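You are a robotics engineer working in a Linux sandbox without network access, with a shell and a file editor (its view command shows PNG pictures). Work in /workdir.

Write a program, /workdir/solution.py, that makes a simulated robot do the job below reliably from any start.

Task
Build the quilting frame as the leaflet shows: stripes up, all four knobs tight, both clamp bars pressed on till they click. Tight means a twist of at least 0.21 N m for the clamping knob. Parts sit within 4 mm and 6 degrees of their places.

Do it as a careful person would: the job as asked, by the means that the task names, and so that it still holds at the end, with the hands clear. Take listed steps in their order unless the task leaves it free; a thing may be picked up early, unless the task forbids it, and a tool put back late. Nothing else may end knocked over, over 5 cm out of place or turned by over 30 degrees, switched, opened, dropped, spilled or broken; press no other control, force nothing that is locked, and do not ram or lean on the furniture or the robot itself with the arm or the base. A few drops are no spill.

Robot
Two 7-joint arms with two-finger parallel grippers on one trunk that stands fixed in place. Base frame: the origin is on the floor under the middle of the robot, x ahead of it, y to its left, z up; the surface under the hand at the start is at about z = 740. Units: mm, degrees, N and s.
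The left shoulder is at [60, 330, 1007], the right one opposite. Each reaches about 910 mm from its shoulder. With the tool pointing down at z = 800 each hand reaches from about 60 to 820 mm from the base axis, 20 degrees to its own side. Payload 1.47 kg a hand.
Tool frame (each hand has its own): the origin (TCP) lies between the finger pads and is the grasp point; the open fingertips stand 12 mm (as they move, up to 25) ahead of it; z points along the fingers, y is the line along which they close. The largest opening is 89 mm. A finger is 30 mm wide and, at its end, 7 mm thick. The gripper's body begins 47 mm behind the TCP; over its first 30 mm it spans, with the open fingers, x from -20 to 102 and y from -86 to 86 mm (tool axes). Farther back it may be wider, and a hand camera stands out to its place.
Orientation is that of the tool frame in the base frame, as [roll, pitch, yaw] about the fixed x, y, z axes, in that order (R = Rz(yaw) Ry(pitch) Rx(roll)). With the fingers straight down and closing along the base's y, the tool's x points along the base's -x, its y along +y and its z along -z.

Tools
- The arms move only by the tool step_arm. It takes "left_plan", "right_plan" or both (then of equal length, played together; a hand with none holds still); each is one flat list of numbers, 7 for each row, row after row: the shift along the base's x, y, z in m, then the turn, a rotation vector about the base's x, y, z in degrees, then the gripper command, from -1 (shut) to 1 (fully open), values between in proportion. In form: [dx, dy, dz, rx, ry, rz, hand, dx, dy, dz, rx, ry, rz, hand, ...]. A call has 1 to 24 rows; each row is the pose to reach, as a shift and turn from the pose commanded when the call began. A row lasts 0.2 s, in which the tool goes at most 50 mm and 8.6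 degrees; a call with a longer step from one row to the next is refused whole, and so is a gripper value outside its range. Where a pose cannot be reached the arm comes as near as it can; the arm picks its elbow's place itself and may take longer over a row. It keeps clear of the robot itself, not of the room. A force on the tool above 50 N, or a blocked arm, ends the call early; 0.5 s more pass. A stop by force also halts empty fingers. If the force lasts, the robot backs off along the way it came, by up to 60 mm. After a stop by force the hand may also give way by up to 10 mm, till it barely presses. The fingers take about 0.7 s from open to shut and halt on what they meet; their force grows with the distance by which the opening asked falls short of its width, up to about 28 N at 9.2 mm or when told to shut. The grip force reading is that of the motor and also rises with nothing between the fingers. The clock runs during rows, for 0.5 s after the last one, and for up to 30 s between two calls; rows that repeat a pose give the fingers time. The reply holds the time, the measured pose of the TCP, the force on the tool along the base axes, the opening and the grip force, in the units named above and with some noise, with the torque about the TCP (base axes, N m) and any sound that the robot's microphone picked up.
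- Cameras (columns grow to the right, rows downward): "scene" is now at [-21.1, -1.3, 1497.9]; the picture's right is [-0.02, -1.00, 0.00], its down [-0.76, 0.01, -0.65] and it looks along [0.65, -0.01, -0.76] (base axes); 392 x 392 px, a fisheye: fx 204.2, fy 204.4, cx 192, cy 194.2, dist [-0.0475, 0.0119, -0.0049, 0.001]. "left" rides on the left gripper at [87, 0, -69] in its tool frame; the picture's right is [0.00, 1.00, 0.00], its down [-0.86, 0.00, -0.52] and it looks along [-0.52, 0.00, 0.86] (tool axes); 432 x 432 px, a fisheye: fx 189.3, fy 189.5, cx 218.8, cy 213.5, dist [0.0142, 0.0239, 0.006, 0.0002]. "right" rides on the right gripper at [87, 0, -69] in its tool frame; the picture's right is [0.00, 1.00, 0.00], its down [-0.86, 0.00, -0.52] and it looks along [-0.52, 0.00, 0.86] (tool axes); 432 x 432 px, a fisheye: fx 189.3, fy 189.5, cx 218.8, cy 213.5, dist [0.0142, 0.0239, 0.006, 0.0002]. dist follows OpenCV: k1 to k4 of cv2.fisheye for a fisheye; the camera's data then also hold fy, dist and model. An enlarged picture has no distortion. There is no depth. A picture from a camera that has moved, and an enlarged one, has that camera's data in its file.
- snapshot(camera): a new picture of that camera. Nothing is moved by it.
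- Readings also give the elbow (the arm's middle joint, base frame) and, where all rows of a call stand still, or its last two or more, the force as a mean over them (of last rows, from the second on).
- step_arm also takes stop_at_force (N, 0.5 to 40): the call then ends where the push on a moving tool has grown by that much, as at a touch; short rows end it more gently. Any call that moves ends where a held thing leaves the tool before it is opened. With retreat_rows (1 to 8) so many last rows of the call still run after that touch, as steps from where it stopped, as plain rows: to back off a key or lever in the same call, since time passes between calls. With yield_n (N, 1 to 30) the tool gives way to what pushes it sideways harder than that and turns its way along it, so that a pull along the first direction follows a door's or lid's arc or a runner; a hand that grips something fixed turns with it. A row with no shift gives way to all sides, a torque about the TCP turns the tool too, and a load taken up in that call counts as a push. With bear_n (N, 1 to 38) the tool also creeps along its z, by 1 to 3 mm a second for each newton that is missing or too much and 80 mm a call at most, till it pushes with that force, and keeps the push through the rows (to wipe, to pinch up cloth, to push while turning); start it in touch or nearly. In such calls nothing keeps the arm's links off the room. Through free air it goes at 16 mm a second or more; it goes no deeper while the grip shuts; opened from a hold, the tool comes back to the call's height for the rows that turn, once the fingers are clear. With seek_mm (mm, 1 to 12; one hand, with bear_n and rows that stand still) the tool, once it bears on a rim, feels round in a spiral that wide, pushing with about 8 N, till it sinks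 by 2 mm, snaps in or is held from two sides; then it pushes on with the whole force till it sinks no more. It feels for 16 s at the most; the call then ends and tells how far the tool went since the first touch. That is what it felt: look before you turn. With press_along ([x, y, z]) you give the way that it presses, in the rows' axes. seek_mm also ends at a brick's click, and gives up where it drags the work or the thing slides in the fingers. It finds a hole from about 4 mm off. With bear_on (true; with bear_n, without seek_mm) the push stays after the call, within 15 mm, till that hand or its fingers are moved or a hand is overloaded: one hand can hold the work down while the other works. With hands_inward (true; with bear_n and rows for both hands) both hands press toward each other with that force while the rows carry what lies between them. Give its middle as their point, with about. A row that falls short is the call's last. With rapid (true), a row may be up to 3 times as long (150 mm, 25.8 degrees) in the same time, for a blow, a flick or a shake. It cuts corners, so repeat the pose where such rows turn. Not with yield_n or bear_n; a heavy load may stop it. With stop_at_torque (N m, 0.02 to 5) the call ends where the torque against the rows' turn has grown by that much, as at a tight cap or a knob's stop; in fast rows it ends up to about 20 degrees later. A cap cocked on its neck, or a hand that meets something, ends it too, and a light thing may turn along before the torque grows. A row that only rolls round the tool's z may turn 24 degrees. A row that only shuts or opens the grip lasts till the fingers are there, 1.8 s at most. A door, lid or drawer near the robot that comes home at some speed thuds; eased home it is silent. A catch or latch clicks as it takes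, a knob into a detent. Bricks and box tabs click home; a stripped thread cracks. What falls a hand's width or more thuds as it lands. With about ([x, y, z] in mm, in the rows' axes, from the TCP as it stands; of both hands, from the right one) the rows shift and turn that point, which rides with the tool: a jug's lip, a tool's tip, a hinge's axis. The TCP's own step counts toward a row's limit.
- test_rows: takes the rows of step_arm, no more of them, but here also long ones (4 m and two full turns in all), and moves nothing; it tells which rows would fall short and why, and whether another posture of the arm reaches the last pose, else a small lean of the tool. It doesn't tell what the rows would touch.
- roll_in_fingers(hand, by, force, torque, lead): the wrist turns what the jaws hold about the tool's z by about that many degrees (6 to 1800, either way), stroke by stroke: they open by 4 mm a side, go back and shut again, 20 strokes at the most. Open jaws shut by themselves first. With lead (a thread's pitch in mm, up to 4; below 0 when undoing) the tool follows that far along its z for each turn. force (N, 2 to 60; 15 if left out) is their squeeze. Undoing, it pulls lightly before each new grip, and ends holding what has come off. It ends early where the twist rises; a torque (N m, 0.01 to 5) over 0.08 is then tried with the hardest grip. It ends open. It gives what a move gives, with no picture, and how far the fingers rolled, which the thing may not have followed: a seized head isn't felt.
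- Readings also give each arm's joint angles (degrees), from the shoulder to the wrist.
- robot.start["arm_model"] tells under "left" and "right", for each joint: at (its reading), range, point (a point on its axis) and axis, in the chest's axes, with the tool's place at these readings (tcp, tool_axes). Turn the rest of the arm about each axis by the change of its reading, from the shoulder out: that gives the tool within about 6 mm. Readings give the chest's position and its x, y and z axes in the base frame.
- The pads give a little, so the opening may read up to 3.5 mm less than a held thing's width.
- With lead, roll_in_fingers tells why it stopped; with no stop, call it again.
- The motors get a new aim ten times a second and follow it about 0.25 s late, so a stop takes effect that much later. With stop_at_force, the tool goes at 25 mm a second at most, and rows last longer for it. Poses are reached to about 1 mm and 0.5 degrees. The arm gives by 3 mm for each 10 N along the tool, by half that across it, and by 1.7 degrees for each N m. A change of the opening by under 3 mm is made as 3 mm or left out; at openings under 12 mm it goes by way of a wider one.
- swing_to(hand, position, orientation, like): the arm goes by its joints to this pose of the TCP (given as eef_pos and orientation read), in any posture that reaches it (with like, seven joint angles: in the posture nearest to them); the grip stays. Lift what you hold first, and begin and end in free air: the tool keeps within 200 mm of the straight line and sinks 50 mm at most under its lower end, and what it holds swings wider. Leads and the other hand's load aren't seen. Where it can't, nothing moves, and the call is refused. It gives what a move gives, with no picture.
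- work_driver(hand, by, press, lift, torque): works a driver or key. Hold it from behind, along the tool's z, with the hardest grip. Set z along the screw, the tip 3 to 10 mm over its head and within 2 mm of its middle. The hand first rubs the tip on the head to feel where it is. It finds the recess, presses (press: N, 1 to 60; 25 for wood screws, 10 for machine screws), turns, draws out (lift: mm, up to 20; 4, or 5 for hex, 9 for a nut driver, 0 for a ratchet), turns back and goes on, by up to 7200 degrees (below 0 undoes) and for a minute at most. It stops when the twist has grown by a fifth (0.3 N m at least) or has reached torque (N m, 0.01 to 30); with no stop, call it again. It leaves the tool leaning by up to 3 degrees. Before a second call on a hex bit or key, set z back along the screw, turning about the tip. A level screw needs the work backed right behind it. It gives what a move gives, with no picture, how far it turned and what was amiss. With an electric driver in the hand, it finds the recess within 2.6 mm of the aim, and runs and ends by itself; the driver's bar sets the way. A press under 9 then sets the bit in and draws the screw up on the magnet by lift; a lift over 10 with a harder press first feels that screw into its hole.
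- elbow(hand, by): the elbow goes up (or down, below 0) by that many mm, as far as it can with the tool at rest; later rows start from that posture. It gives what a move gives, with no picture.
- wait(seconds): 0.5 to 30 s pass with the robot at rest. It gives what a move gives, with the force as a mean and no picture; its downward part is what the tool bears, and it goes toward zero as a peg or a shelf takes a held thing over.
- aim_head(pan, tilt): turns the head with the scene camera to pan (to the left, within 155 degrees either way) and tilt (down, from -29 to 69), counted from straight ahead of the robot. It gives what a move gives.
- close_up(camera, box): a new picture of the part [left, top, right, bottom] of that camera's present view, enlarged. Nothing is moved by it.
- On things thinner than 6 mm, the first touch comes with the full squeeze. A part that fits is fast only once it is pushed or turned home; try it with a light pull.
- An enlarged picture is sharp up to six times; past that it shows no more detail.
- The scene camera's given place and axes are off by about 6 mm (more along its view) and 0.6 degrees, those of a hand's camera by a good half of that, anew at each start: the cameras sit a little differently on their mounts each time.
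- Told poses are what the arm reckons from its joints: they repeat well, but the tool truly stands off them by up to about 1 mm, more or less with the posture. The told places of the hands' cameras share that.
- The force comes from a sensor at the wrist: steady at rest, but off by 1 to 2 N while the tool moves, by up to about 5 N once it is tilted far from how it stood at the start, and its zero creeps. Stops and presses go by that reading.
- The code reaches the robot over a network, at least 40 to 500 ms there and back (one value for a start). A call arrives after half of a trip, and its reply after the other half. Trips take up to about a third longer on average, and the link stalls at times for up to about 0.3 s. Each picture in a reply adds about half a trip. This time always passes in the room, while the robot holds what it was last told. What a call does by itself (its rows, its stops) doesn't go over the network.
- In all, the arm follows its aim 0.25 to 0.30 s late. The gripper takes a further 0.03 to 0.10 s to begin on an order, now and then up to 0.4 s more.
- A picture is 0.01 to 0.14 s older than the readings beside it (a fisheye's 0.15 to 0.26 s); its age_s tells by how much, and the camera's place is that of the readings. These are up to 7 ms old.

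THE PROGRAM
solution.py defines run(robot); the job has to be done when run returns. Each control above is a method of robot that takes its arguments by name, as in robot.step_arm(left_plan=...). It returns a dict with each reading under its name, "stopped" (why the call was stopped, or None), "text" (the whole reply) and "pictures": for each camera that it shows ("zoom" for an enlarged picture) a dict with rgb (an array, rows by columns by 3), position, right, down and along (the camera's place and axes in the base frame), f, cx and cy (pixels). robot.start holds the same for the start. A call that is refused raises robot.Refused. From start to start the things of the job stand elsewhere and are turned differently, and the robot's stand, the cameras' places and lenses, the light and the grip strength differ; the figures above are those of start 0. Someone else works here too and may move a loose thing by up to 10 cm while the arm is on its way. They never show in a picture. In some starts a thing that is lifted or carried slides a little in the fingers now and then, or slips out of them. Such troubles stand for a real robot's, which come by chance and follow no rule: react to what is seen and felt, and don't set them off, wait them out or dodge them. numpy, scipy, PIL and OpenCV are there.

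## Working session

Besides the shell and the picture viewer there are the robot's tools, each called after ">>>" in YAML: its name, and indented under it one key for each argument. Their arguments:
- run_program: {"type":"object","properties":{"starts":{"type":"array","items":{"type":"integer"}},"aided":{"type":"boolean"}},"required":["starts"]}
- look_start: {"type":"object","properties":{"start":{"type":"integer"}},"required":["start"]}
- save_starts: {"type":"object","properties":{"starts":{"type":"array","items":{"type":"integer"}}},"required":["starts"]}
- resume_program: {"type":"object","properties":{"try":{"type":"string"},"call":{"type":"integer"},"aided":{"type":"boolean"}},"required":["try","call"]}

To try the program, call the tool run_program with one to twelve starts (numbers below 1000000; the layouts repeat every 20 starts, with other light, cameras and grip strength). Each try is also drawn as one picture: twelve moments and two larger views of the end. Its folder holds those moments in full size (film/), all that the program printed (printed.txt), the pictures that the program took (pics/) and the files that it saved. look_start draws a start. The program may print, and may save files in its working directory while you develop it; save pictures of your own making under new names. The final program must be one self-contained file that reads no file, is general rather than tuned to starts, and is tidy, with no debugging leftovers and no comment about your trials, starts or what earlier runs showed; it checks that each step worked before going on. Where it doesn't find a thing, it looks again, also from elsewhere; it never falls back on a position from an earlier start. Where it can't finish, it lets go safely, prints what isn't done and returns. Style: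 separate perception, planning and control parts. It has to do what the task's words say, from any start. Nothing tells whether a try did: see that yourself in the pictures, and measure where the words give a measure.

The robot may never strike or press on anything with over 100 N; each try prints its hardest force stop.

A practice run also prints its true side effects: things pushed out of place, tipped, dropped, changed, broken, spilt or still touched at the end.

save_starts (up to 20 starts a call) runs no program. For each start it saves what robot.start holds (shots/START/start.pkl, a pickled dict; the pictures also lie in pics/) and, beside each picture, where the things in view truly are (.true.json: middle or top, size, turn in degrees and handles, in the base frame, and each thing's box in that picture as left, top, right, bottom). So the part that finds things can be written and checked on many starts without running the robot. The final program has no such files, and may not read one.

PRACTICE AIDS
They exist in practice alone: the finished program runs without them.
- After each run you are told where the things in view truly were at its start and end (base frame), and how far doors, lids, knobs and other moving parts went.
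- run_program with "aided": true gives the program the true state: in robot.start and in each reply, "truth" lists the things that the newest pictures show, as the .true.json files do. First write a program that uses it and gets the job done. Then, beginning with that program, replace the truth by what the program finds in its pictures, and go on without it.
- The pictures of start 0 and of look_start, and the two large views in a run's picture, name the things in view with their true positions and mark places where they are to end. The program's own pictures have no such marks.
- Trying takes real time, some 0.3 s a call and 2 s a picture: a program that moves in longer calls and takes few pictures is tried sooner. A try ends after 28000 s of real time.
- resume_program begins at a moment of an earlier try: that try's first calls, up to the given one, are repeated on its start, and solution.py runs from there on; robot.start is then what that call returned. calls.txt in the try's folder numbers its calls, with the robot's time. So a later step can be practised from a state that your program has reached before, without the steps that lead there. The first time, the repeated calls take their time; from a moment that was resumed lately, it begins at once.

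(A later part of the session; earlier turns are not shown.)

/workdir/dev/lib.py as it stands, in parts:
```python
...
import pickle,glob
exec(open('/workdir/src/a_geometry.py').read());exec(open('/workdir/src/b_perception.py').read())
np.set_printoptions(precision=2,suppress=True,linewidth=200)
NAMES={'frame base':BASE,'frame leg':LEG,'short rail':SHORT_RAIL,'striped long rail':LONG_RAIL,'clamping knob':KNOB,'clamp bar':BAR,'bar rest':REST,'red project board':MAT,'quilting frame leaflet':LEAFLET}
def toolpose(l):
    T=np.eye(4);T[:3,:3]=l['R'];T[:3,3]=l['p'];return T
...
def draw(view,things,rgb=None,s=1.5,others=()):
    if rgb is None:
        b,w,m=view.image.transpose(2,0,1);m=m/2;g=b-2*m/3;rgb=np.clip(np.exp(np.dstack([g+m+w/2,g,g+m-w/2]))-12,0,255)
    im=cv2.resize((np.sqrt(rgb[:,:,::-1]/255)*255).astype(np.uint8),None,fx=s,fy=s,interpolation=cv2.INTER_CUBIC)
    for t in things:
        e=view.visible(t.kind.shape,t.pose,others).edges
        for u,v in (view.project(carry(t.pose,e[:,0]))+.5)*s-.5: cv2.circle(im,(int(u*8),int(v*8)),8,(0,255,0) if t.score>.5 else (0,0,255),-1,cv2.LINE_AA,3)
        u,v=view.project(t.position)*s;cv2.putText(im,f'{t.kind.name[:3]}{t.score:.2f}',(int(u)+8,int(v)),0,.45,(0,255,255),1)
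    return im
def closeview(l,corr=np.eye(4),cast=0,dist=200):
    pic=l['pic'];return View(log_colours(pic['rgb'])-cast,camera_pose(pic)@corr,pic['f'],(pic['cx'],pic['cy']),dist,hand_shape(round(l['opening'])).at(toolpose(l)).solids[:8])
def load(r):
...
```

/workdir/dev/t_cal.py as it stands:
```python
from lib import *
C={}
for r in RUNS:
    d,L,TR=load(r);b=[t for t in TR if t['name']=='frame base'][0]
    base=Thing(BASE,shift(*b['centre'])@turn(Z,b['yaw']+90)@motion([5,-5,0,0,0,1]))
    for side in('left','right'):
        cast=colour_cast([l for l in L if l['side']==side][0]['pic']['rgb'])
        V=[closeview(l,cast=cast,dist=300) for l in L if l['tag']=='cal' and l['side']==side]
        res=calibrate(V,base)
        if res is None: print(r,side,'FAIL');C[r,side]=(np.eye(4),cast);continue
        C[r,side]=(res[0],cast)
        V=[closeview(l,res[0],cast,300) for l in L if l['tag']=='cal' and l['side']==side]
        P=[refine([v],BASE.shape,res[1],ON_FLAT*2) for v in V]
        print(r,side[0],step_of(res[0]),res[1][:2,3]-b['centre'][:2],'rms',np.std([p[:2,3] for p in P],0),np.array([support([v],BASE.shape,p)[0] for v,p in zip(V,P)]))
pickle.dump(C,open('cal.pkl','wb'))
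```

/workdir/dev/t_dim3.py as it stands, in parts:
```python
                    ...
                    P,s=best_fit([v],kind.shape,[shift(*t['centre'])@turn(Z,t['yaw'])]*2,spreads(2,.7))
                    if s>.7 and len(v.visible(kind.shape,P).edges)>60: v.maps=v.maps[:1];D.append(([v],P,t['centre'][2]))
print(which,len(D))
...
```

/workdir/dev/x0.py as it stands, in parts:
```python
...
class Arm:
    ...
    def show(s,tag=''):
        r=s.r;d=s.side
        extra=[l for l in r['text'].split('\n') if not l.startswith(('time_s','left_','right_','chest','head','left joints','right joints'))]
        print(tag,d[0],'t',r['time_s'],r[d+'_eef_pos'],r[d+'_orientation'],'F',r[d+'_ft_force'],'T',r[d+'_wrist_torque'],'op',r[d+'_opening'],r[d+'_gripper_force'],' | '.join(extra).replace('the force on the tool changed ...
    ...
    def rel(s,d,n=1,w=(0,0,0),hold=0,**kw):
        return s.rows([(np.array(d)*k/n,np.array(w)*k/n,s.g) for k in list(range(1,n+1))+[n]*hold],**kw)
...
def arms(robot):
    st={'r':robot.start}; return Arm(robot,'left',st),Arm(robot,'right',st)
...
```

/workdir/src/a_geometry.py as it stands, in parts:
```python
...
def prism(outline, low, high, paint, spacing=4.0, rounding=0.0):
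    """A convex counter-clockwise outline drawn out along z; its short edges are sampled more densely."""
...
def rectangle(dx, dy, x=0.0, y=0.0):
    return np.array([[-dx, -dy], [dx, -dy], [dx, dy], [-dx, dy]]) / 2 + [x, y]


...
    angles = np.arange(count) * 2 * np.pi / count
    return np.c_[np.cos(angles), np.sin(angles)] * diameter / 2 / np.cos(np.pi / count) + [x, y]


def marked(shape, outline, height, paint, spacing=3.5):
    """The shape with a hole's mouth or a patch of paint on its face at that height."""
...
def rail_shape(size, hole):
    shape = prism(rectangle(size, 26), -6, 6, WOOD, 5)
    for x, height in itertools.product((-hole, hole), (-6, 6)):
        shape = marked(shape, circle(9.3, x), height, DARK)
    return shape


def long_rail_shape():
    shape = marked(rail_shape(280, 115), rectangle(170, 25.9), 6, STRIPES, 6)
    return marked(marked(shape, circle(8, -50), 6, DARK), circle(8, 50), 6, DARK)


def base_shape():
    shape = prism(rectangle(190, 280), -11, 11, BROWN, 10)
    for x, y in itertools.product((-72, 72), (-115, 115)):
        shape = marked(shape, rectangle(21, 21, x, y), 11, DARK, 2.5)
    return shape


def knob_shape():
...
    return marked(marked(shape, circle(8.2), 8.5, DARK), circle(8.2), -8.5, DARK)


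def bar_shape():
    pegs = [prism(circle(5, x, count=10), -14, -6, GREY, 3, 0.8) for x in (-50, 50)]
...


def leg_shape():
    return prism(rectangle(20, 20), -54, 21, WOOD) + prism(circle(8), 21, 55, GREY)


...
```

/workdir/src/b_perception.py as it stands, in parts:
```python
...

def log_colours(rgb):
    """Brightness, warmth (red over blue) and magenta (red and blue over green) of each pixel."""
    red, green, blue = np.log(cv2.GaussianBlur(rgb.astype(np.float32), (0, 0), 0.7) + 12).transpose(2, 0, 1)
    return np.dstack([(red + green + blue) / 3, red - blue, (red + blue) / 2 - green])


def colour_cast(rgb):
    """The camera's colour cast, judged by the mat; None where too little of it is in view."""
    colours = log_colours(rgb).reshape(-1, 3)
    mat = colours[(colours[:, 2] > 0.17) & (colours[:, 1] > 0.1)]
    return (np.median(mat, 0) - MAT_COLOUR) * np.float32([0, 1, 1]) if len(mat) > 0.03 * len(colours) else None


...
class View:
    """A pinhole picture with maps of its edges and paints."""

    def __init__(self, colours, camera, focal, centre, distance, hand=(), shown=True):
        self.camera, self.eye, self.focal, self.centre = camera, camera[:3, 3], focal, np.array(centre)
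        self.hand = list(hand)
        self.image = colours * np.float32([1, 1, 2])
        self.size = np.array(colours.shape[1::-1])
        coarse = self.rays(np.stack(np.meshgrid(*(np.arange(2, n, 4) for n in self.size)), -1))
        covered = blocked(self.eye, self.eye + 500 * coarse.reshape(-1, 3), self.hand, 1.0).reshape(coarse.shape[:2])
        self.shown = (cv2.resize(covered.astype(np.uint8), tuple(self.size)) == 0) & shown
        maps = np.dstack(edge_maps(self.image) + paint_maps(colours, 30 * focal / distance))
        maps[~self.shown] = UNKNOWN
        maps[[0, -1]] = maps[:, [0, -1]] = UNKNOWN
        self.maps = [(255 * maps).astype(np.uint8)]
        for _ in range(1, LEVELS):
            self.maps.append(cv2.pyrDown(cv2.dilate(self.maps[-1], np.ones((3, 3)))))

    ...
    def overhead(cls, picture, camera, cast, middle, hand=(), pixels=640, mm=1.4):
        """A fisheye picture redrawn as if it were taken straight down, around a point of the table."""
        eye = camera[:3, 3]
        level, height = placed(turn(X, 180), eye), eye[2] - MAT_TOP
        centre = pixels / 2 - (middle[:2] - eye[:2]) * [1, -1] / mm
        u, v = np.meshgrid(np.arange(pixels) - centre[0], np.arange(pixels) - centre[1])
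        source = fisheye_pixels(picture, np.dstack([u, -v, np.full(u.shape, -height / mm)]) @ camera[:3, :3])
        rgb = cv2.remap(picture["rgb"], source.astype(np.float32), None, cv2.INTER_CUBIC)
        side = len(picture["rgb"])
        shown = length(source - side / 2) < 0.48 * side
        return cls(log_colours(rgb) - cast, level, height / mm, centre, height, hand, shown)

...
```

```bash
cd /workdir/src && python3 - <<'E'
s=open('b_perception.py').read()
s=s.replace('''def log_colours(rgb):
    """Brightness, warmth (red over blue) and magenta (red and blue over green) of each pixel."""
    red, green, blue = np.log(cv2.GaussianBlur(rgb.astype(np.float32), (0, 0), 0.7) + 12).transpose(2, 0, 1)
    return np.dstack([(red + green + blue) / 3, red - blue, (red + blue) / 2 - green])
''','''def smoothed(rgb):
    return cv2.GaussianBlur(rgb.astype(np.float32), (0, 0), 0.7) + 12


def opposed(rgb):
    """Brightness, warmth (red against blue) and magenta (red and blue against green) of each pixel."""
    red, green, blue = rgb.transpose(2, 0, 1)
    return np.dstack([(red + green + blue) / 3, red - blue, (red + blue) / 2 - green])
''').replace("log_colours(rgb).reshape","opposed(np.log(smoothed(rgb))).reshape")
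s=s.replace("def __init__(self, colours, camera, focal, centre, distance, hand=(), shown=True):","def __init__(self, rgb, cast, camera, focal, centre, distance, hand=(), shown=True):")
s=s.replace('''        self.image = colours * np.float32([1, 1, 2])
''','''        colours, linear = opposed(np.log(smoothed(rgb))) - cast, opposed(smoothed(rgb))
        self.image = linear * np.float32([1, 1, 2]) / cv2.GaussianBlur(linear[..., 0], (0, 0), 12)[..., None]
''').replace("cls(log_colours(rgb) - cast, level","cls(rgb, cast, level")
open('b_perception.py','w').write(s)
s=open('../dev/lib.py').read()
s=s.replace("View(log_colours(pic['rgb'])-cast,","View(pic['rgb'],cast,")
s=s.replace("""        b,w,m=view.image.transpose(2,0,1);m=m/2;g=b-2*m/3;rgb=np.clip(np.exp(np.dstack([g+m+w/2,g,g+m-w/2]))-12,0,255)""","        rgb=view.rgb")
s=s.replace("def toolpose","_init=View.__init__\ndef _keep(self,rgb,*a,**k): self.rgb=rgb;_init(self,rgb,*a,**k)\nView.__init__=_keep\ndef toolpose")
open('../dev/lib.py','w').write(s)
E
cd ../dev; sed -i 's/: v.maps=v.maps\[:1\];D.append/: D.append/' t_dim3.py
export OMP_NUM_THREADS=1 OPENBLAS_NUM_THREADS=1; python3 t_cal.py | grep -c FAIL;  (python3 t_dim3.py base; python3 t_dim3.py leg; python3 t_dim2.py knob) > /tmp/a.txt & python3 t_dim3.py short;python3 t_dim3.py long; python3 t_dim.py bar; wait; cat /tmp/a.txt
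```

```text
0
short 4
short z -0.7446246781195214 1.3053426848412355
short [0.  9.3] 0.8000678597095532
short z -1.2830400174078136 1.0506184496157764
long 27
long z 1.8739908638166298 1.2169854916548968
long [  0.     8.85 170.6   26.2    8.75] 0.8792959154353427
long z 1.2079213482188607 0.9204716908361025
[[ 0.8 -3.3  0.8 -1.8  0.5  0.2  1.2 -1.8  1.5 -0.4 -0.3  0.4  2.   0.7 -1.4 -5.   1.1 -2.   2.7 -1.7  2.2  0.7  3.7  0.9  1.6 -2.6]
 [ 1.3  0.   0.1  0.8  1.3  1.5  1.5  1.5  1.6  0.5 -0.5  0.9  2.8  1.7 -1.7 -1.3  0.5  0.2  0.1  0.8  1.   0.9  1.9  1.4  0.7  0.7]]
[164.1  19.7  11.7   1.5   3.9  14.    0.5] 0.7659515263870501
[164.1   19.7   11.7    1.5    4.05  14.     0.5 ] 0.7660853944683718
[[ 0.4 -2.1  1.2 -0.8  0.5 -0.   1.9 -1.2  2.3  0.6  0.1  0.5  1.5  0.7 -1.6 -5.9  0.6 -1.3  2.4 -0.6  3.1  0.4  3.7  2.   2.  -3. ]
 [ 1.7  0.5  1.5  1.4  1.7  1.9  2.8  1.5  2.8  1.1  0.3  1.5  3.   2.2 -0.6 -1.2  0.8  1.   0.9  1.5  1.4  1.7  2.1  1.7  1.4  1.1]]
base 64
base z 0.4256191672232603 0.6653190784263678
base [ 0.45 20.55] 0.7199279357705233
base z 0.38939038439838214 0.6247444440015392
leg 9
leg z -1.5426306591441517 3.306569744461114
leg [21.    0.9   7.85 55.3   0.6 ] 0.7877291008595934
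leg z -1.3346365443026116 3.342514676992774
[[ 2.3  5.6  5.1  3.5  5.4 -1.8  1.3  4.3  1.9  4.3  2.3  4.4  0.8  0.5  5.8  0.5  7.3  2.9  2.6  4.3  2.7  5.1 -0.6 -1.2]
 [ 0.9  2.8  1.4  3.   0.7  1.7  1.6  1.9  2.   1.5  0.8  1.8  1.7  2.2  1.2  2.3  1.5  2.2  0.7  2.9  3.   1.1  1.   2.9]]
[29.6  3.   1.  19.5  8.5  0.3] 0.6806015181071577
[29.6   3.45  1.   19.5   8.5   0.3 ] 0.6823171183774002
[[ 2.6  4.1  6.1  3.2  7.1 -1.1  1.4  2.4  0.3  5.2  3.1  4.7  0.7  0.5  5.8  3.5  5.5  2.8  0.9  2.6  3.8  4.1 -2.  -1.7]
 [ 0.7  2.1  1.   2.5  0.6  1.6  1.4  1.7  1.7  1.3  0.5  1.6  1.3  2.   1.   1.7  1.1  1.8  0.7  2.5  2.7  0.9  0.7  2.6]]
```

```bash
cd /workdir/src && python3 - <<'E'
s=open('a_geometry.py').read()
s=s.replace("prism(rectangle(size, 26), -6, 6, WOOD, 5)","prism(rectangle(size, 26), -6, 6, WOOD, 4, 0.3)").replace("circle(9.3, x)","circle(9.1, x)")
s=s.replace("circle(8, -50), 6, DARK), circle(8, 50)","circle(8.6, -50), 6, DARK), circle(8.6, 50)")
s=s.replace("-11, 11, BROWN, 10)","-11, 11, BROWN, 10, 0.5)").replace("rectangle(21, 21, x, y)","rectangle(20.8, 20.8, x, y)")
s=s.replace('''    shape = prism(circle(29.4, count=28), -3, 8.5, PURPLE, 3) + prism(circle(19.5, count=24), -8.5, -3, PURPLE, 4)
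    return marked(marked(shape, circle(8.2), 8.5, DARK), circle(8.2), -8.5, DARK)''','''    head = prism(circle(29.6, count=28), -3.3, 8.5, PURPLE, 3, 0.9)
    boss = prism(circle(19.5, count=24), -8.5, -3.3, PURPLE, 4, 0.9)
    return marked(marked(head + boss, circle(8.5), 8.15, DARK), circle(8.5), -8.15, DARK)''')
s=s.replace("prism(circle(5, x, count=10), -14, -6, GREY, 3, 0.8)","prism(circle(4.5, x, count=10), -14, -6, GREY, 3, 0.5)")
s=s.replace("prism(rectangle(20, 20), -54, 21, WOOD) + prism(circle(8), 21, 55, GREY)","prism(rectangle(20, 20), -54, 21, WOOD, 4, 0.9) + prism(circle(7.9), 21, 55, GREY, 4, 0.6)")
open('a_geometry.py','w').write(s)
E
cd .. && cat > dev/e9.py <<'E'
def run(robot):
    L,R=arms(robot)
    def t(tag,rows,side='left'):
        t0=time.time()
        try:
            r=robot.test_rows(**{side+'_plan':[float(x) for row in rows for x in (*np.array(row[:3])/1000,*row[3:],1)]})
            print(tag,{k:v for k,v in r.items() if k not in('pictures','truth') and not k.startswith(('left_','right_','chest','head'))},round(time.time()-t0,2))
        except robot.Refused as e: print(tag,'REFUSED',e)
    t('ok',[(0,100,-100,0,0,0),(0,100,-100,0,0,100)])
    t('far',[(0,100,-100,0,0,0),(500,-200,-100,0,0,0),(0,100,-100,0,0,0)])
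    t('j7',[(0,0,0,0,0,-80),(0,0,0,0,0,-160)])
    t('wrap',[(0,0,0,0,0,100),(0,0,0,0,0,170),(0,0,0,0,0,-120),(0,0,0,0,0,-60)])
    t('other',[(0,-330,0,0,0,0)])
    t('trunk',[(-330,-50,-250,0,0,0)])
    t('column',[(-280,200,-200,0,0,0)])
    for kw in (dict(bear_n=3,yield_n=3),dict(stop_at_force=3,yield_n=3),dict(bear_n=3,stop_at_torque=.2),dict(stop_at_force=3,stop_at_torque=.2)):
        try: L.rel((0,0,-1),1,**kw);L.show(str(kw))
        except robot.Refused as e: print(kw,'REFUSED',e)
    for rows in ([((0,0,0),(0,0,20*k),89) for k in (1,2)],[((.3*k,0,0),(0,0,20*k),89) for k in (1,2)],[((0,0,0),(0,.3*k,20*k),89) for k in (1,2)]):
        try: L.rows(rows);print('ok')
        except robot.Refused as e: print('REFUSED',e)
E
cat dev/x0.py dev/e9.py > solution.py; grep -h -A3 "stopped\|heard" runs/009*/printed.txt | head -5
```

```text
down r t 395.7 [397.3, -294.1, 889.8] [-180.0, 0.1, -179.9] F [0.7, -0.6, 0.6] T [0.0, 0.08, 0.01] op 30.8 27.7 stopped in row 5 (right hand): FORCE
first r t 399.6 [397.2, -294.0, 889.3] [-179.9, 0.0, -139.8] F [1.5, -0.4, -2.1] T [0.02, 0.04, 0.03] op 30.8 28.1 
row 2 steps farther than a row can; nothing moved
back r t 403.7 [396.8, -294.0, 889.7] [-180.0, -0.1, -179.8] F [0.7, -0.1, 0.0] T [0.01, 0.11, 0.0] op 42.0 0.1 
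--
```

>>> run_program:
  starts: [0]
  aided: true

```text
start 0: the program ran to its end; ended at 8 s after 14 calls; force stops 0; side effects: none; picture: runs/012_start0/film.png
truly, at the start (base frame, mm): frame base middle [473.0, -178.0, 759.0], turned -90.0 degrees; frame leg middle [533.0, 12.0, 802.0], turned -90.0 degrees; frame leg middle [533.0, -368.0, 802.0], turned -90.0 degrees; frame leg middle [458.0, 12.0, 802.0], turned -90.0 degrees; frame leg middle [458.0, -368.0, 802.0], turned -90.0 degrees; short rail middle [512.0, 65.0, 754.0], turned -177.0 degrees; striped long rail middle [428.0, 132.0, 754.0], turned 0.0 degrees; short rail middle [482.0, -416.0, 754.0], turned -1.0 degrees; striped long rail middle [428.0, -488.0, 754.0], turned 0.0 degrees; clamping knob middle [308.0, 67.0, 756.0], turned 63.0 degrees; clamping knob middle [316.0, -164.0, 756.0], turned 20.0 degrees; clamping knob middle [292.0, -227.0, 756.0], turned -34.0 degrees; clamping knob middle [254.0, -299.0, 755.0], turned -85.0 degrees; clamp bar middle [546.0, 209.0, 759.0], turned 16.0 degrees; clamp bar middle [540.0, -563.0, 760.0], turned -173.0 degrees; bar rest middle [448.0, 197.0, 755.0], turned -90.0 degrees
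truly, at the end (base frame, mm): frame base middle [473.0, -178.0, 759.0], turned -90.0 degrees; frame leg middle [533.0, 12.0, 802.0], turned -90.0 degrees; frame leg middle [533.0, -368.0, 802.0], turned -90.0 degrees; frame leg middle [458.0, 12.0, 802.0], turned -90.0 degrees; frame leg middle [458.0, -368.0, 802.0], turned -90.0 degrees; short rail middle [512.0, 65.0, 754.0], turned -177.0 degrees; striped long rail middle [428.0, 132.0, 754.0], turned 0.0 degrees; short rail middle [482.0, -416.0, 754.0], turned -1.0 degrees; striped long rail middle [428.0, -488.0, 754.0], turned 0.0 degrees; clamping knob middle [308.0, 67.0, 756.0], turned 63.0 degrees; clamping knob middle [316.0, -164.0, 756.0], turned 20.0 degrees; clamping knob middle [292.0, -227.0, 756.0], turned -34.0 degrees; clamping knob middle [254.0, -299.0, 755.0], turned -85.0 degrees; clamp bar middle [546.0, 209.0, 759.0], turned 16.0 degrees; clamp bar middle [540.0, -563.0, 760.0], turned -173.0 degrees; bar rest middle [448.0, 197.0, 755.0], turned -90.0 degrees
ure of the arm reaches the last pose)'} 0.42
j7 {'stopped': None, 'text': 'left hand would fall short: row 2 (row 2: joint 7 at its end (1 is at the shoulder); short by 0.0 mm and 79.0 degrees; another posture of the arm reaches the last pose)', 'left hand would fall short': 'row 2 (row 2: joint 7 at its end (1 is at the shoulder); short by 0.0 mm and 79.0 degrees; another posture of the arm reaches the last pose)'} 0.24
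wrap {'stopped': None, 'text': 'left hand would fall short: row 3, 4 (row 3: joint 7 at its end (1 is at the shoulder); short by 1.0 mm and 39.0 degrees; another posture of the arm reaches the last pose)', 'left hand would fall short': 'row 3, 4 (row 3: joint 7 at its end (1 is at the shoulder); short by 1.0 mm and 39.0 degrees; another posture of the arm reaches the last pose)'} 1.01
other {'stopped': None, 'text': 'left hand would fall short: row 1 (row 1: the arm is stretched; short by 19.0 mm and 0.0 degrees; no clear posture reaches the last pose from here; it does with the tool turned by [-11.0, -11.0, 0.0] degrees about the base axes)', 'left hand would fall short': 'row 1 (row 1: the arm is stretched; short by 19.0 mm and 0.0 degrees; no clear posture reaches the last pose from here; it does with the tool turned by [-11.0, -11.0, 0.0] degrees about the base axes)'} 0.31
trunk {'stopped': None, 'text': 'every row is in reach', 'every row is in reach': ''} 0.13
column {'stopped': None, 'text': "left hand would fall short: row 1 (row 1: the arm would meet the robot's body; short by 62.0 mm and 0.0 degrees; no clear posture reaches the last pose from here; it does with the tool turned by [0.0, 30.0, 0.0] degrees about the base axes)", 'left hand would fall short': "row 1 (row 1: the arm would meet the robot's body; short by 62.0 mm and 0.0 degrees; no clear posture reaches the last pose from here; it does with the tool turned by [0.0, 30.0, 0.0] degrees about the base axes)"} 0.36
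{'bear_n': 3, 'yield_n': 3} l t 2.0 [452.3, 97.9, 1020.4] [180.0, 0.1, 180.0] F [0.1, 0.2, 0.0] T [-0.04, 0.02, 0.0] op 88.8 0.0 
{'stop_at_force': 3, 'yield_n': 3} l t 3.0 [452.4, 97.8, 1019.5] [180.0, 0.1, 180.0] F [-0.3, 0.3, -0.1] T [-0.05, -0.03, 0.01] op 88.8 0.0 
{'bear_n': 3, 'stop_at_torque': 0.2} l t 3.9 [452.6, 98.0, 1017.5] [180.0, 0.1, 180.0] F [0.1, 0.1, 0.1] T [-0.02, 0.02, 0.0] op 88.8 0.1 
{'stop_at_force': 3, 'stop_at_torque': 0.2} l t 4.8 [452.3, 97.9, 1016.6] [180.0, 0.1, 180.0] F [0.1, 0.1, 0.1] T [-0.02, 0.02, 0.0] op 88.8 0.0 
ok
ok
ok
```

```bash
cd /workdir; cat runs/012*/printed.txt | cut -c1-700 | head -12
```

```text
ok {'stopped': None, 'text': 'every row is in reach', 'every row is in reach': ''} 0.12
far {'stopped': None, 'text': 'left hand would fall short: row 2, 3 (row 2: the arm is stretched; short by 289.0 mm and 0.0 degrees; another posture of the arm reaches the last pose)', 'left hand would fall short': 'row 2, 3 (row 2: the arm is stretched; short by 289.0 mm and 0.0 degrees; another posture of the arm reaches the last pose)'} 0.42
j7 {'stopped': None, 'text': 'left hand would fall short: row 2 (row 2: joint 7 at its end (1 is at the shoulder); short by 0.0 mm and 79.0 degrees; another posture of the arm reaches the last pose)', 'left hand would fall short': 'row 2 (row 2: joint 7 at its end (1 is at the shoulder); short by 0.0 mm and 79.0 degrees; another posture of the arm reaches the last pose)'} 0.24
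wrap {'stopped': None, 'text': 'left hand would fall short: row 3, 4 (row 3: joint 7 at its end (1 is at the shoulder); short by 1.0 mm and 39.0 degrees; another posture of the arm reaches the last pose)', 'left hand would fall short': 'row 3, 4 (row 3: joint 7 at its end (1 is at the shoulder); short by 1.0 mm and 39.0 degrees; another posture of the arm reaches the last pose)'} 1.01
other {'stopped': None, 'text': 'left hand would fall short: row 1 (row 1: the arm is stretched; short by 19.0 mm and 0.0 degrees; no clear posture reaches the last pose from here; it does with the tool turned by [-11.0, -11.0, 0.0] degrees about the base axes)', 'left hand would fall short': 'row 1 (row 1: the arm is stretched; short by 19.0 mm and 0.0 degrees; no clear posture reaches the last pose from here; it does with the tool turned by [-11.0, -11.0, 0.0] degrees about the base axes)'} 0.31
trunk {'stopped': None, 'text': 'every row is in reach', 'every row is in reach': ''} 0.13
column {'stopped': None, 'text': "left hand would fall short: row 1 (row 1: the arm would meet the robot's body; short by 62.0 mm and 0.0 degrees; no clear posture reaches the last pose from here; it does with the tool turned by [0.0, 30.0, 0.0] degrees about the base axes)", 'left hand would fall short': "row 1 (row 1: the arm would meet the robot's body; short by 62.0 mm and 0.0 degrees; no clear posture reaches the last pose from here; it does with the tool turned by [0.0, 30.0, 0.0] degrees about the base axes)"} 0.36
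{'bear_n': 3, 'yield_n': 3} l t 2.0 [452.3, 97.9, 1020.4] [180.0, 0.1, 180.0] F [0.1, 0.2, 0.0] T [-0.04, 0.02, 0.0] op 88.8 0.0 
{'stop_at_force': 3, 'yield_n': 3} l t 3.0 [452.4, 97.8, 1019.5] [180.0, 0.1, 180.0] F [-0.3, 0.3, -0.1] T [-0.05, -0.03, 0.01] op 88.8 0.0 
{'bear_n': 3, 'stop_at_torque': 0.2} l t 3.9 [452.6, 98.0, 1017.5] [180.0, 0.1, 180.0] F [0.1, 0.1, 0.1] T [-0.02, 0.02, 0.0] op 88.8 0.1 
{'stop_at_force': 3, 'stop_at_torque': 0.2} l t 4.8 [452.3, 97.9, 1016.6] [180.0, 0.1, 180.0] F [0.1, 0.1, 0.1] T [-0.02, 0.02, 0.0] op 88.8 0.0 
ok
```

```bash
cd /workdir; ls; ls src dev runs; cat src/a_geometry.py
```

```text
dev
m0.png
m1.png
pics
runs
shots
solution.py
src
start0
truths.py
dev:
cal.pkl
cal.py
col.py
e1.py
e2.py
e3.py
e4.py
e5.py
e6.py
e7.py
e8.py
e9.py
env.py
g0.py
geo.py
lib.py
mont.py
t1.py
t_cal.py
t_dim.py
t_dim2.py
t_dim3.py
t_hand.py
t_pin.py
t_search.py
t_survey.py
util.py
x0.py

runs:
002_start0
003_start0
004_start0
005_start0
006_start0
007_start0
008_start0
009_start0
010_start3
010_start8
011_start20
011_start25
011_start26
011_start27
011_start29
011_start33
011_start34
011_start35
011_start36
011_start37
011_start38
011_start39
012_start0

src:
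a_geometry.py
b_perception.py
"""Builds the quilting frame: four legs, two short rails, two long rails, four knobs, two clamp bars.

Lengths are in mm and angles in degrees. A pose is a 4 x 4 matrix, in the robot's base frame unless
its name says otherwise. The file has four parts: models, perception, planning and control.
"""
import itertools
import re
from dataclasses import dataclass, field
from functools import lru_cache

import cv2
import numpy as np
from scipy.optimize import least_squares
from scipy.spatial.transform import Rotation

# ======================================================================================
# Models: geometry, the parts, the hand
# ======================================================================================

X, Y, Z = np.eye(3)
inverse = np.linalg.inv


def length(v):
    return np.linalg.norm(v, axis=-1)


def unit(v):
    return np.asarray(v, float) / np.maximum(length(v), 1e-12)[..., None]


def wrap(angle):
    return (angle + 180.0) % 360.0 - 180.0


def angle_between(a, b):
    return float(np.degrees(np.arccos(np.clip(unit(a) @ unit(b), -1, 1))))


def heading(v):
    return float(np.degrees(np.arctan2(v[1], v[0])))


def motion(step):
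    """The pose (or poses) for a shift and a rotation vector, six numbers each."""
    step = np.asarray(step, float)
    result = np.zeros(step.shape[:-1] + (4, 4))
    result[..., :3, :3] = Rotation.from_rotvec(step[..., 3:], degrees=True).as_matrix()
    result[..., :3, 3] = step[..., :3]
    result[..., 3, 3] = 1
    return result


def step_of(pose):
    """The shift and the rotation vector of a pose."""
    return np.r_[pose[:3, 3], Rotation.from_matrix(pose[:3, :3]).as_rotvec(degrees=True)]


def shift(x, y, z):
    return motion([x, y, z, 0, 0, 0])


def turn(axis, angle):
    return motion(np.r_[0, 0, 0, unit(axis) * angle])


def placed(pose, position):
    """The same orientation at another position."""
    result = np.array(pose)
    result[..., :3, 3] = position
    return result


def turn_onto(a, b):
    """The smallest rotation that brings direction a onto direction b."""
    axis = np.cross(a, b)
    if length(axis) < 1e-9:
        axis = np.cross(a, X if abs(unit(a)[0]) < 0.9 else Y)
    return turn(axis, angle_between(a, b))


def carry(pose, points):
    return np.asarray(points, float) @ pose[:3, :3].T + pose[:3, 3]


def tilt(pose):
    return angle_between(pose[:3, 2], Z)


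PAINTS = WOOD, BROWN, MAROON, PURPLE, TEAL, STRIPES, GREY, DARK = range(8)


@dataclass
class Shape:
    """A union of convex solids, with samples along its edges and on its faces."""
    edges: np.ndarray   # point, tangent, the normals of the two faces that meet there, and the way to
    #                     the middle of the edge's rounding
    skin: np.ndarray    # point and normal
    paint: np.ndarray   # the paint at each skin sample
    solids: list        # each as planes: outward normal and offset

    def __add__(self, other):
        return Shape(np.concatenate([self.edges, other.edges]), np.concatenate([self.skin, other.skin]),
                     np.concatenate([self.paint, other.paint]), self.solids + other.solids)

    def at(self, pose):
        edges, skin = self.edges @ pose[:3, :3].T, self.skin @ pose[:3, :3].T
        edges[:, 0] += pose[:3, 3]
        skin[:, 0] += pose[:3, 3]
        back = inverse(pose)
        return Shape(edges, skin, self.paint, [planes @ back for planes in self.solids])

    @property
    def points(self):
        return np.concatenate([self.edges[:, 0], self.skin[:, 0]])


NOTHING = Shape(np.zeros((0, 5, 3)), np.zeros((0, 2, 3)), np.zeros(0, int), [])


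def union(shapes):
    return sum(shapes, NOTHING)


def along(a, b, spacing):
    """Evenly spread points between a and b."""
    count = max(1, int(round(length(b - a) / spacing)))
    return a + (b - a) * ((np.arange(count) + 0.5) / count)[:, None]


def samples(points, *vectors):
    return np.stack(np.broadcast_arrays(points, *vectors), 1)


def prism(outline, low, high, paint, spacing=4.0, rounding=0.0):
    """A convex counter-clockwise outline drawn out along z; its short edges are sampled more densely."""
    corners = np.c_[outline, np.zeros(len(outline))]
    sides = np.roll(corners, -1, 0) - corners
    normals = unit(np.cross(sides, Z))
    edges, skin = [], []
    for corner, side, normal, before in zip(corners, sides, normals, np.roll(normals, 1, 0)):
        rim = along(corner, corner + side, np.sqrt(length(side) + 2))
        post = along(corner + low * Z, corner + high * Z, np.sqrt(high - low + 2))
        edges += [samples(rim + low * Z, unit(side), normal, -Z, rounding * (Z - normal)),
                  samples(rim + high * Z, unit(side), normal, Z, -rounding * (Z + normal)),
                  samples(post, Z, normal, before, -rounding * (normal + before) * (normal @ before < 0.5))]
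        wall = along(corner, corner + side, 2 * spacing)[:, None] + along(low * Z, high * Z, 2 * spacing)
        skin.append(samples(wall.reshape(-1, 3), normal))
    planes = np.r_[np.c_[normals, -(normals * corners).sum(1)], [[0, 0, 1, -high], [0, 0, -1, low]]]
    near, size = corners.min(0), np.ptp(corners, axis=0)
    cap = (near + along(0 * X, size * X, 1.5 * spacing)[:, None] + along(0 * Y, size * Y, 1.5 * spacing)).reshape(-1, 3)
    cap = cap[depth(planes[:-2], cap) < -1]
    skin = np.concatenate(skin + [samples(cap + low * Z, -Z), samples(cap + high * Z, Z)])
    return Shape(np.concatenate(edges), skin, np.full(len(skin), paint), [planes])


def depth(planes, points):
    """How far each point is outside a convex solid; negative inside."""
    return (points @ planes[:, :3].T + planes[:, 3]).max(-1)


def rectangle(dx, dy, x=0.0, y=0.0):
    return np.array([[-dx, -dy], [dx, -dy], [dx, dy], [-dx, dy]]) / 2 + [x, y]


def circle(diameter, x=0.0, y=0.0, count=16):
    angles = np.arange(count) * 2 * np.pi / count
    return np.c_[np.cos(angles), np.sin(angles)] * diameter / 2 / np.cos(np.pi / count) + [x, y]


def marked(shape, outline, height, paint, spacing=3.5):
    """The shape with a hole's mouth or a patch of paint on its face at that height."""
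    patch = prism(outline, height, height, paint, spacing)
    normal = np.sign(height) * Z
    rim = patch.edges[(patch.edges[:, 3, 2] > 0.5)]
    rim[:, 2:4] = normal
    inside = patch.skin[patch.skin[:, 1] @ normal > 0.5]
    keep = depth(patch.solids[0], shape.skin[:, 0]) > 1
    return Shape(np.concatenate([shape.edges, rim]), np.concatenate([shape.skin[keep], inside]),
                 np.r_[shape.paint[keep], [paint] * len(inside)], shape.solids)


def rail_shape(size, hole):
    shape = prism(rectangle(size, 26), -6, 6, WOOD, 4, 0.3)
    for x, height in itertools.product((-hole, hole), (-6, 6)):
        shape = marked(shape, circle(9.1, x), height, DARK)
    return shape


def long_rail_shape():
    shape = marked(rail_shape(280, 115), rectangle(170, 25.9), 6, STRIPES, 6)
    return marked(marked(shape, circle(8.6, -50), 6, DARK), circle(8.6, 50), 6, DARK)


def base_shape():
    shape = prism(rectangle(190, 280), -11, 11, BROWN, 10, 0.5)
    for x, y in itertools.product((-72, 72), (-115, 115)):
        shape = marked(shape, rectangle(20.8, 20.8, x, y), 11, DARK, 2.5)
    return shape


def knob_shape():
    head = prism(circle(29.6, count=28), -3.3, 8.5, PURPLE, 3, 0.9)
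    boss = prism(circle(19.5, count=24), -8.5, -3.3, PURPLE, 4, 0.9)
    return marked(marked(head + boss, circle(8.5), 8.15, DARK), circle(8.5), -8.15, DARK)


def bar_shape():
    pegs = [prism(circle(4.5, x, count=10), -14, -6, GREY, 3, 0.5) for x in (-50, 50)]
    return prism(rectangle(164.5, 20), -6, 6, TEAL, 3.5, 1.5) + union(pegs)


def leg_shape():
    return prism(rectangle(20, 20), -54, 21, WOOD, 4, 0.9) + prism(circle(7.9), 21, 55, GREY, 4, 0.6)


def rest_shape():
    ribs = [prism(rectangle(10, 40, x), 3, 14, WOOD, 5) for x in (-72, 72)]
    return prism(rectangle(160, 40), 0, 3, WOOD, 5) + union(ribs)


def leaflet_shape():
    return prism(rectangle(297, 420, 148.5), -1, 1, GREY, 10).at(turn(Y, -63))


@dataclass(eq=False)
class Kind:
    """What is known of one kind of thing. Its z axis points up when it is in its place."""
    name: str
    shape: Shape
    count: int
    symmetry: int                           # it looks the same after so many degrees about its z
    lays: tuple = ((0, 0),)                 # roll and pitch of the ways in which it may lie
    widths: dict = field(default_factory=dict)   # its width along each axis by which it can be gripped
    holds: tuple = ((0, 0, 0),)             # points to grip it at, best first
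    two_sided: bool = False                 # it is the same upside down


def points_along(*distances):
    return tuple((x, 0, 0) for x in distances)


MAT = Kind("mat", prism(rectangle(310, 820), -8, 0, MAROON, 25), 1, 180)
LEAFLET = Kind("leaflet", leaflet_shape(), 1, 360)
REST = Kind("bar rest", rest_shape(), 2, 180)
BASE = Kind("base", base_shape(), 1, 180)
LEG = Kind("leg", leg_shape(), 4, 90, ((0, 0), (0, 90)), {0: 20, 1: 20}, ((0, 0, -8), (0, 0, 4)))
SHORT_RAIL = Kind("short rail", rail_shape(190, 72), 2, 180, ((0, 0), (90, 0)), {1: 26, 2: 12},
                  points_along(0, 20, -20, 40, -40), two_sided=True)
LONG_RAIL = Kind("long rail", long_rail_shape(), 2, 180, ((0, 0), (90, 0), (180, 0)), {1: 26, 2: 12},
                 points_along(0, 25, -25, 50, -50))
KNOB = Kind("knob", knob_shape(), 4, 0, ((0, 0), (0, 45), (0, 90), (0, 135), (0, 180)), {1: 30}, ((0, 0, 2),))
BAR = Kind("clamp bar", bar_shape(), 2, 180, ((0, 0), (45, 0), (90, 0), (135, 0), (180, 0)), {1: 20, 2: 12},
           points_along(0, 20, -20))
PARTS = LEG, SHORT_RAIL, LONG_RAIL, KNOB, BAR

TABLE_TOP = 740.0
MAT_TOP = TABLE_TOP + 8
CAMERA = np.array([87.0, 0.0, -69.0])       # the hand camera's place in the tool frame
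WIDE_OPEN = 89.0


def fingertip(opening):
    """How far the fingertips stand ahead of the tool point."""
    return float(np.interp(opening, [30, 50, 73, 89], [25, 22.7, 18, 12]))


@lru_cache(maxsize=None)
def hand_shape(opening):
    """Fingers, palm, camera and wrist in the tool frame; the first six solids are the fingers."""
    gap, tip = opening / 2, fingertip(opening)
    knuckle = float(np.interp(opening, [0, 30, 55, 89], [55, 65, 75, 86]))
    outlines = [(rectangle(7, 12, gap + 3.5, tip - 6), 15), (rectangle(11.5, 28, gap + 5.75, tip - 26), 15),
                ([[gap + 2, -60], [knuckle, -80], [knuckle, -47], [gap + 18, tip - 36], [gap + 2, tip - 38]], 16)]
    sideways = turn([1, 1, 1], 120)
    finger = union(prism(np.array(outline, float), -half, half, DARK, 30).at(sideways) for outline, half in outlines)
    body = [(rectangle(40, 104), -80, -47), (rectangle(74, 104), -155, -62), (rectangle(30, 70, -45), -125, -78),
            (rectangle(32, 34, 87), -105, -60), (rectangle(70, 44, 62), -140, -85), (circle(110, count=8), -300, -150)]
    return finger + finger.at(turn(Z, 180)) + union(prism(*solid, DARK, 60) for solid in body)


@dataclass(eq=False)
class Thing:
    kind: Kind
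    pose: np.ndarray
    score: float = 0.0

    @property
    def shape(self):
        return self.kind.shape.at(self.pose)

    @property
    def position(self):
        return self.pose[:3, 3]
```

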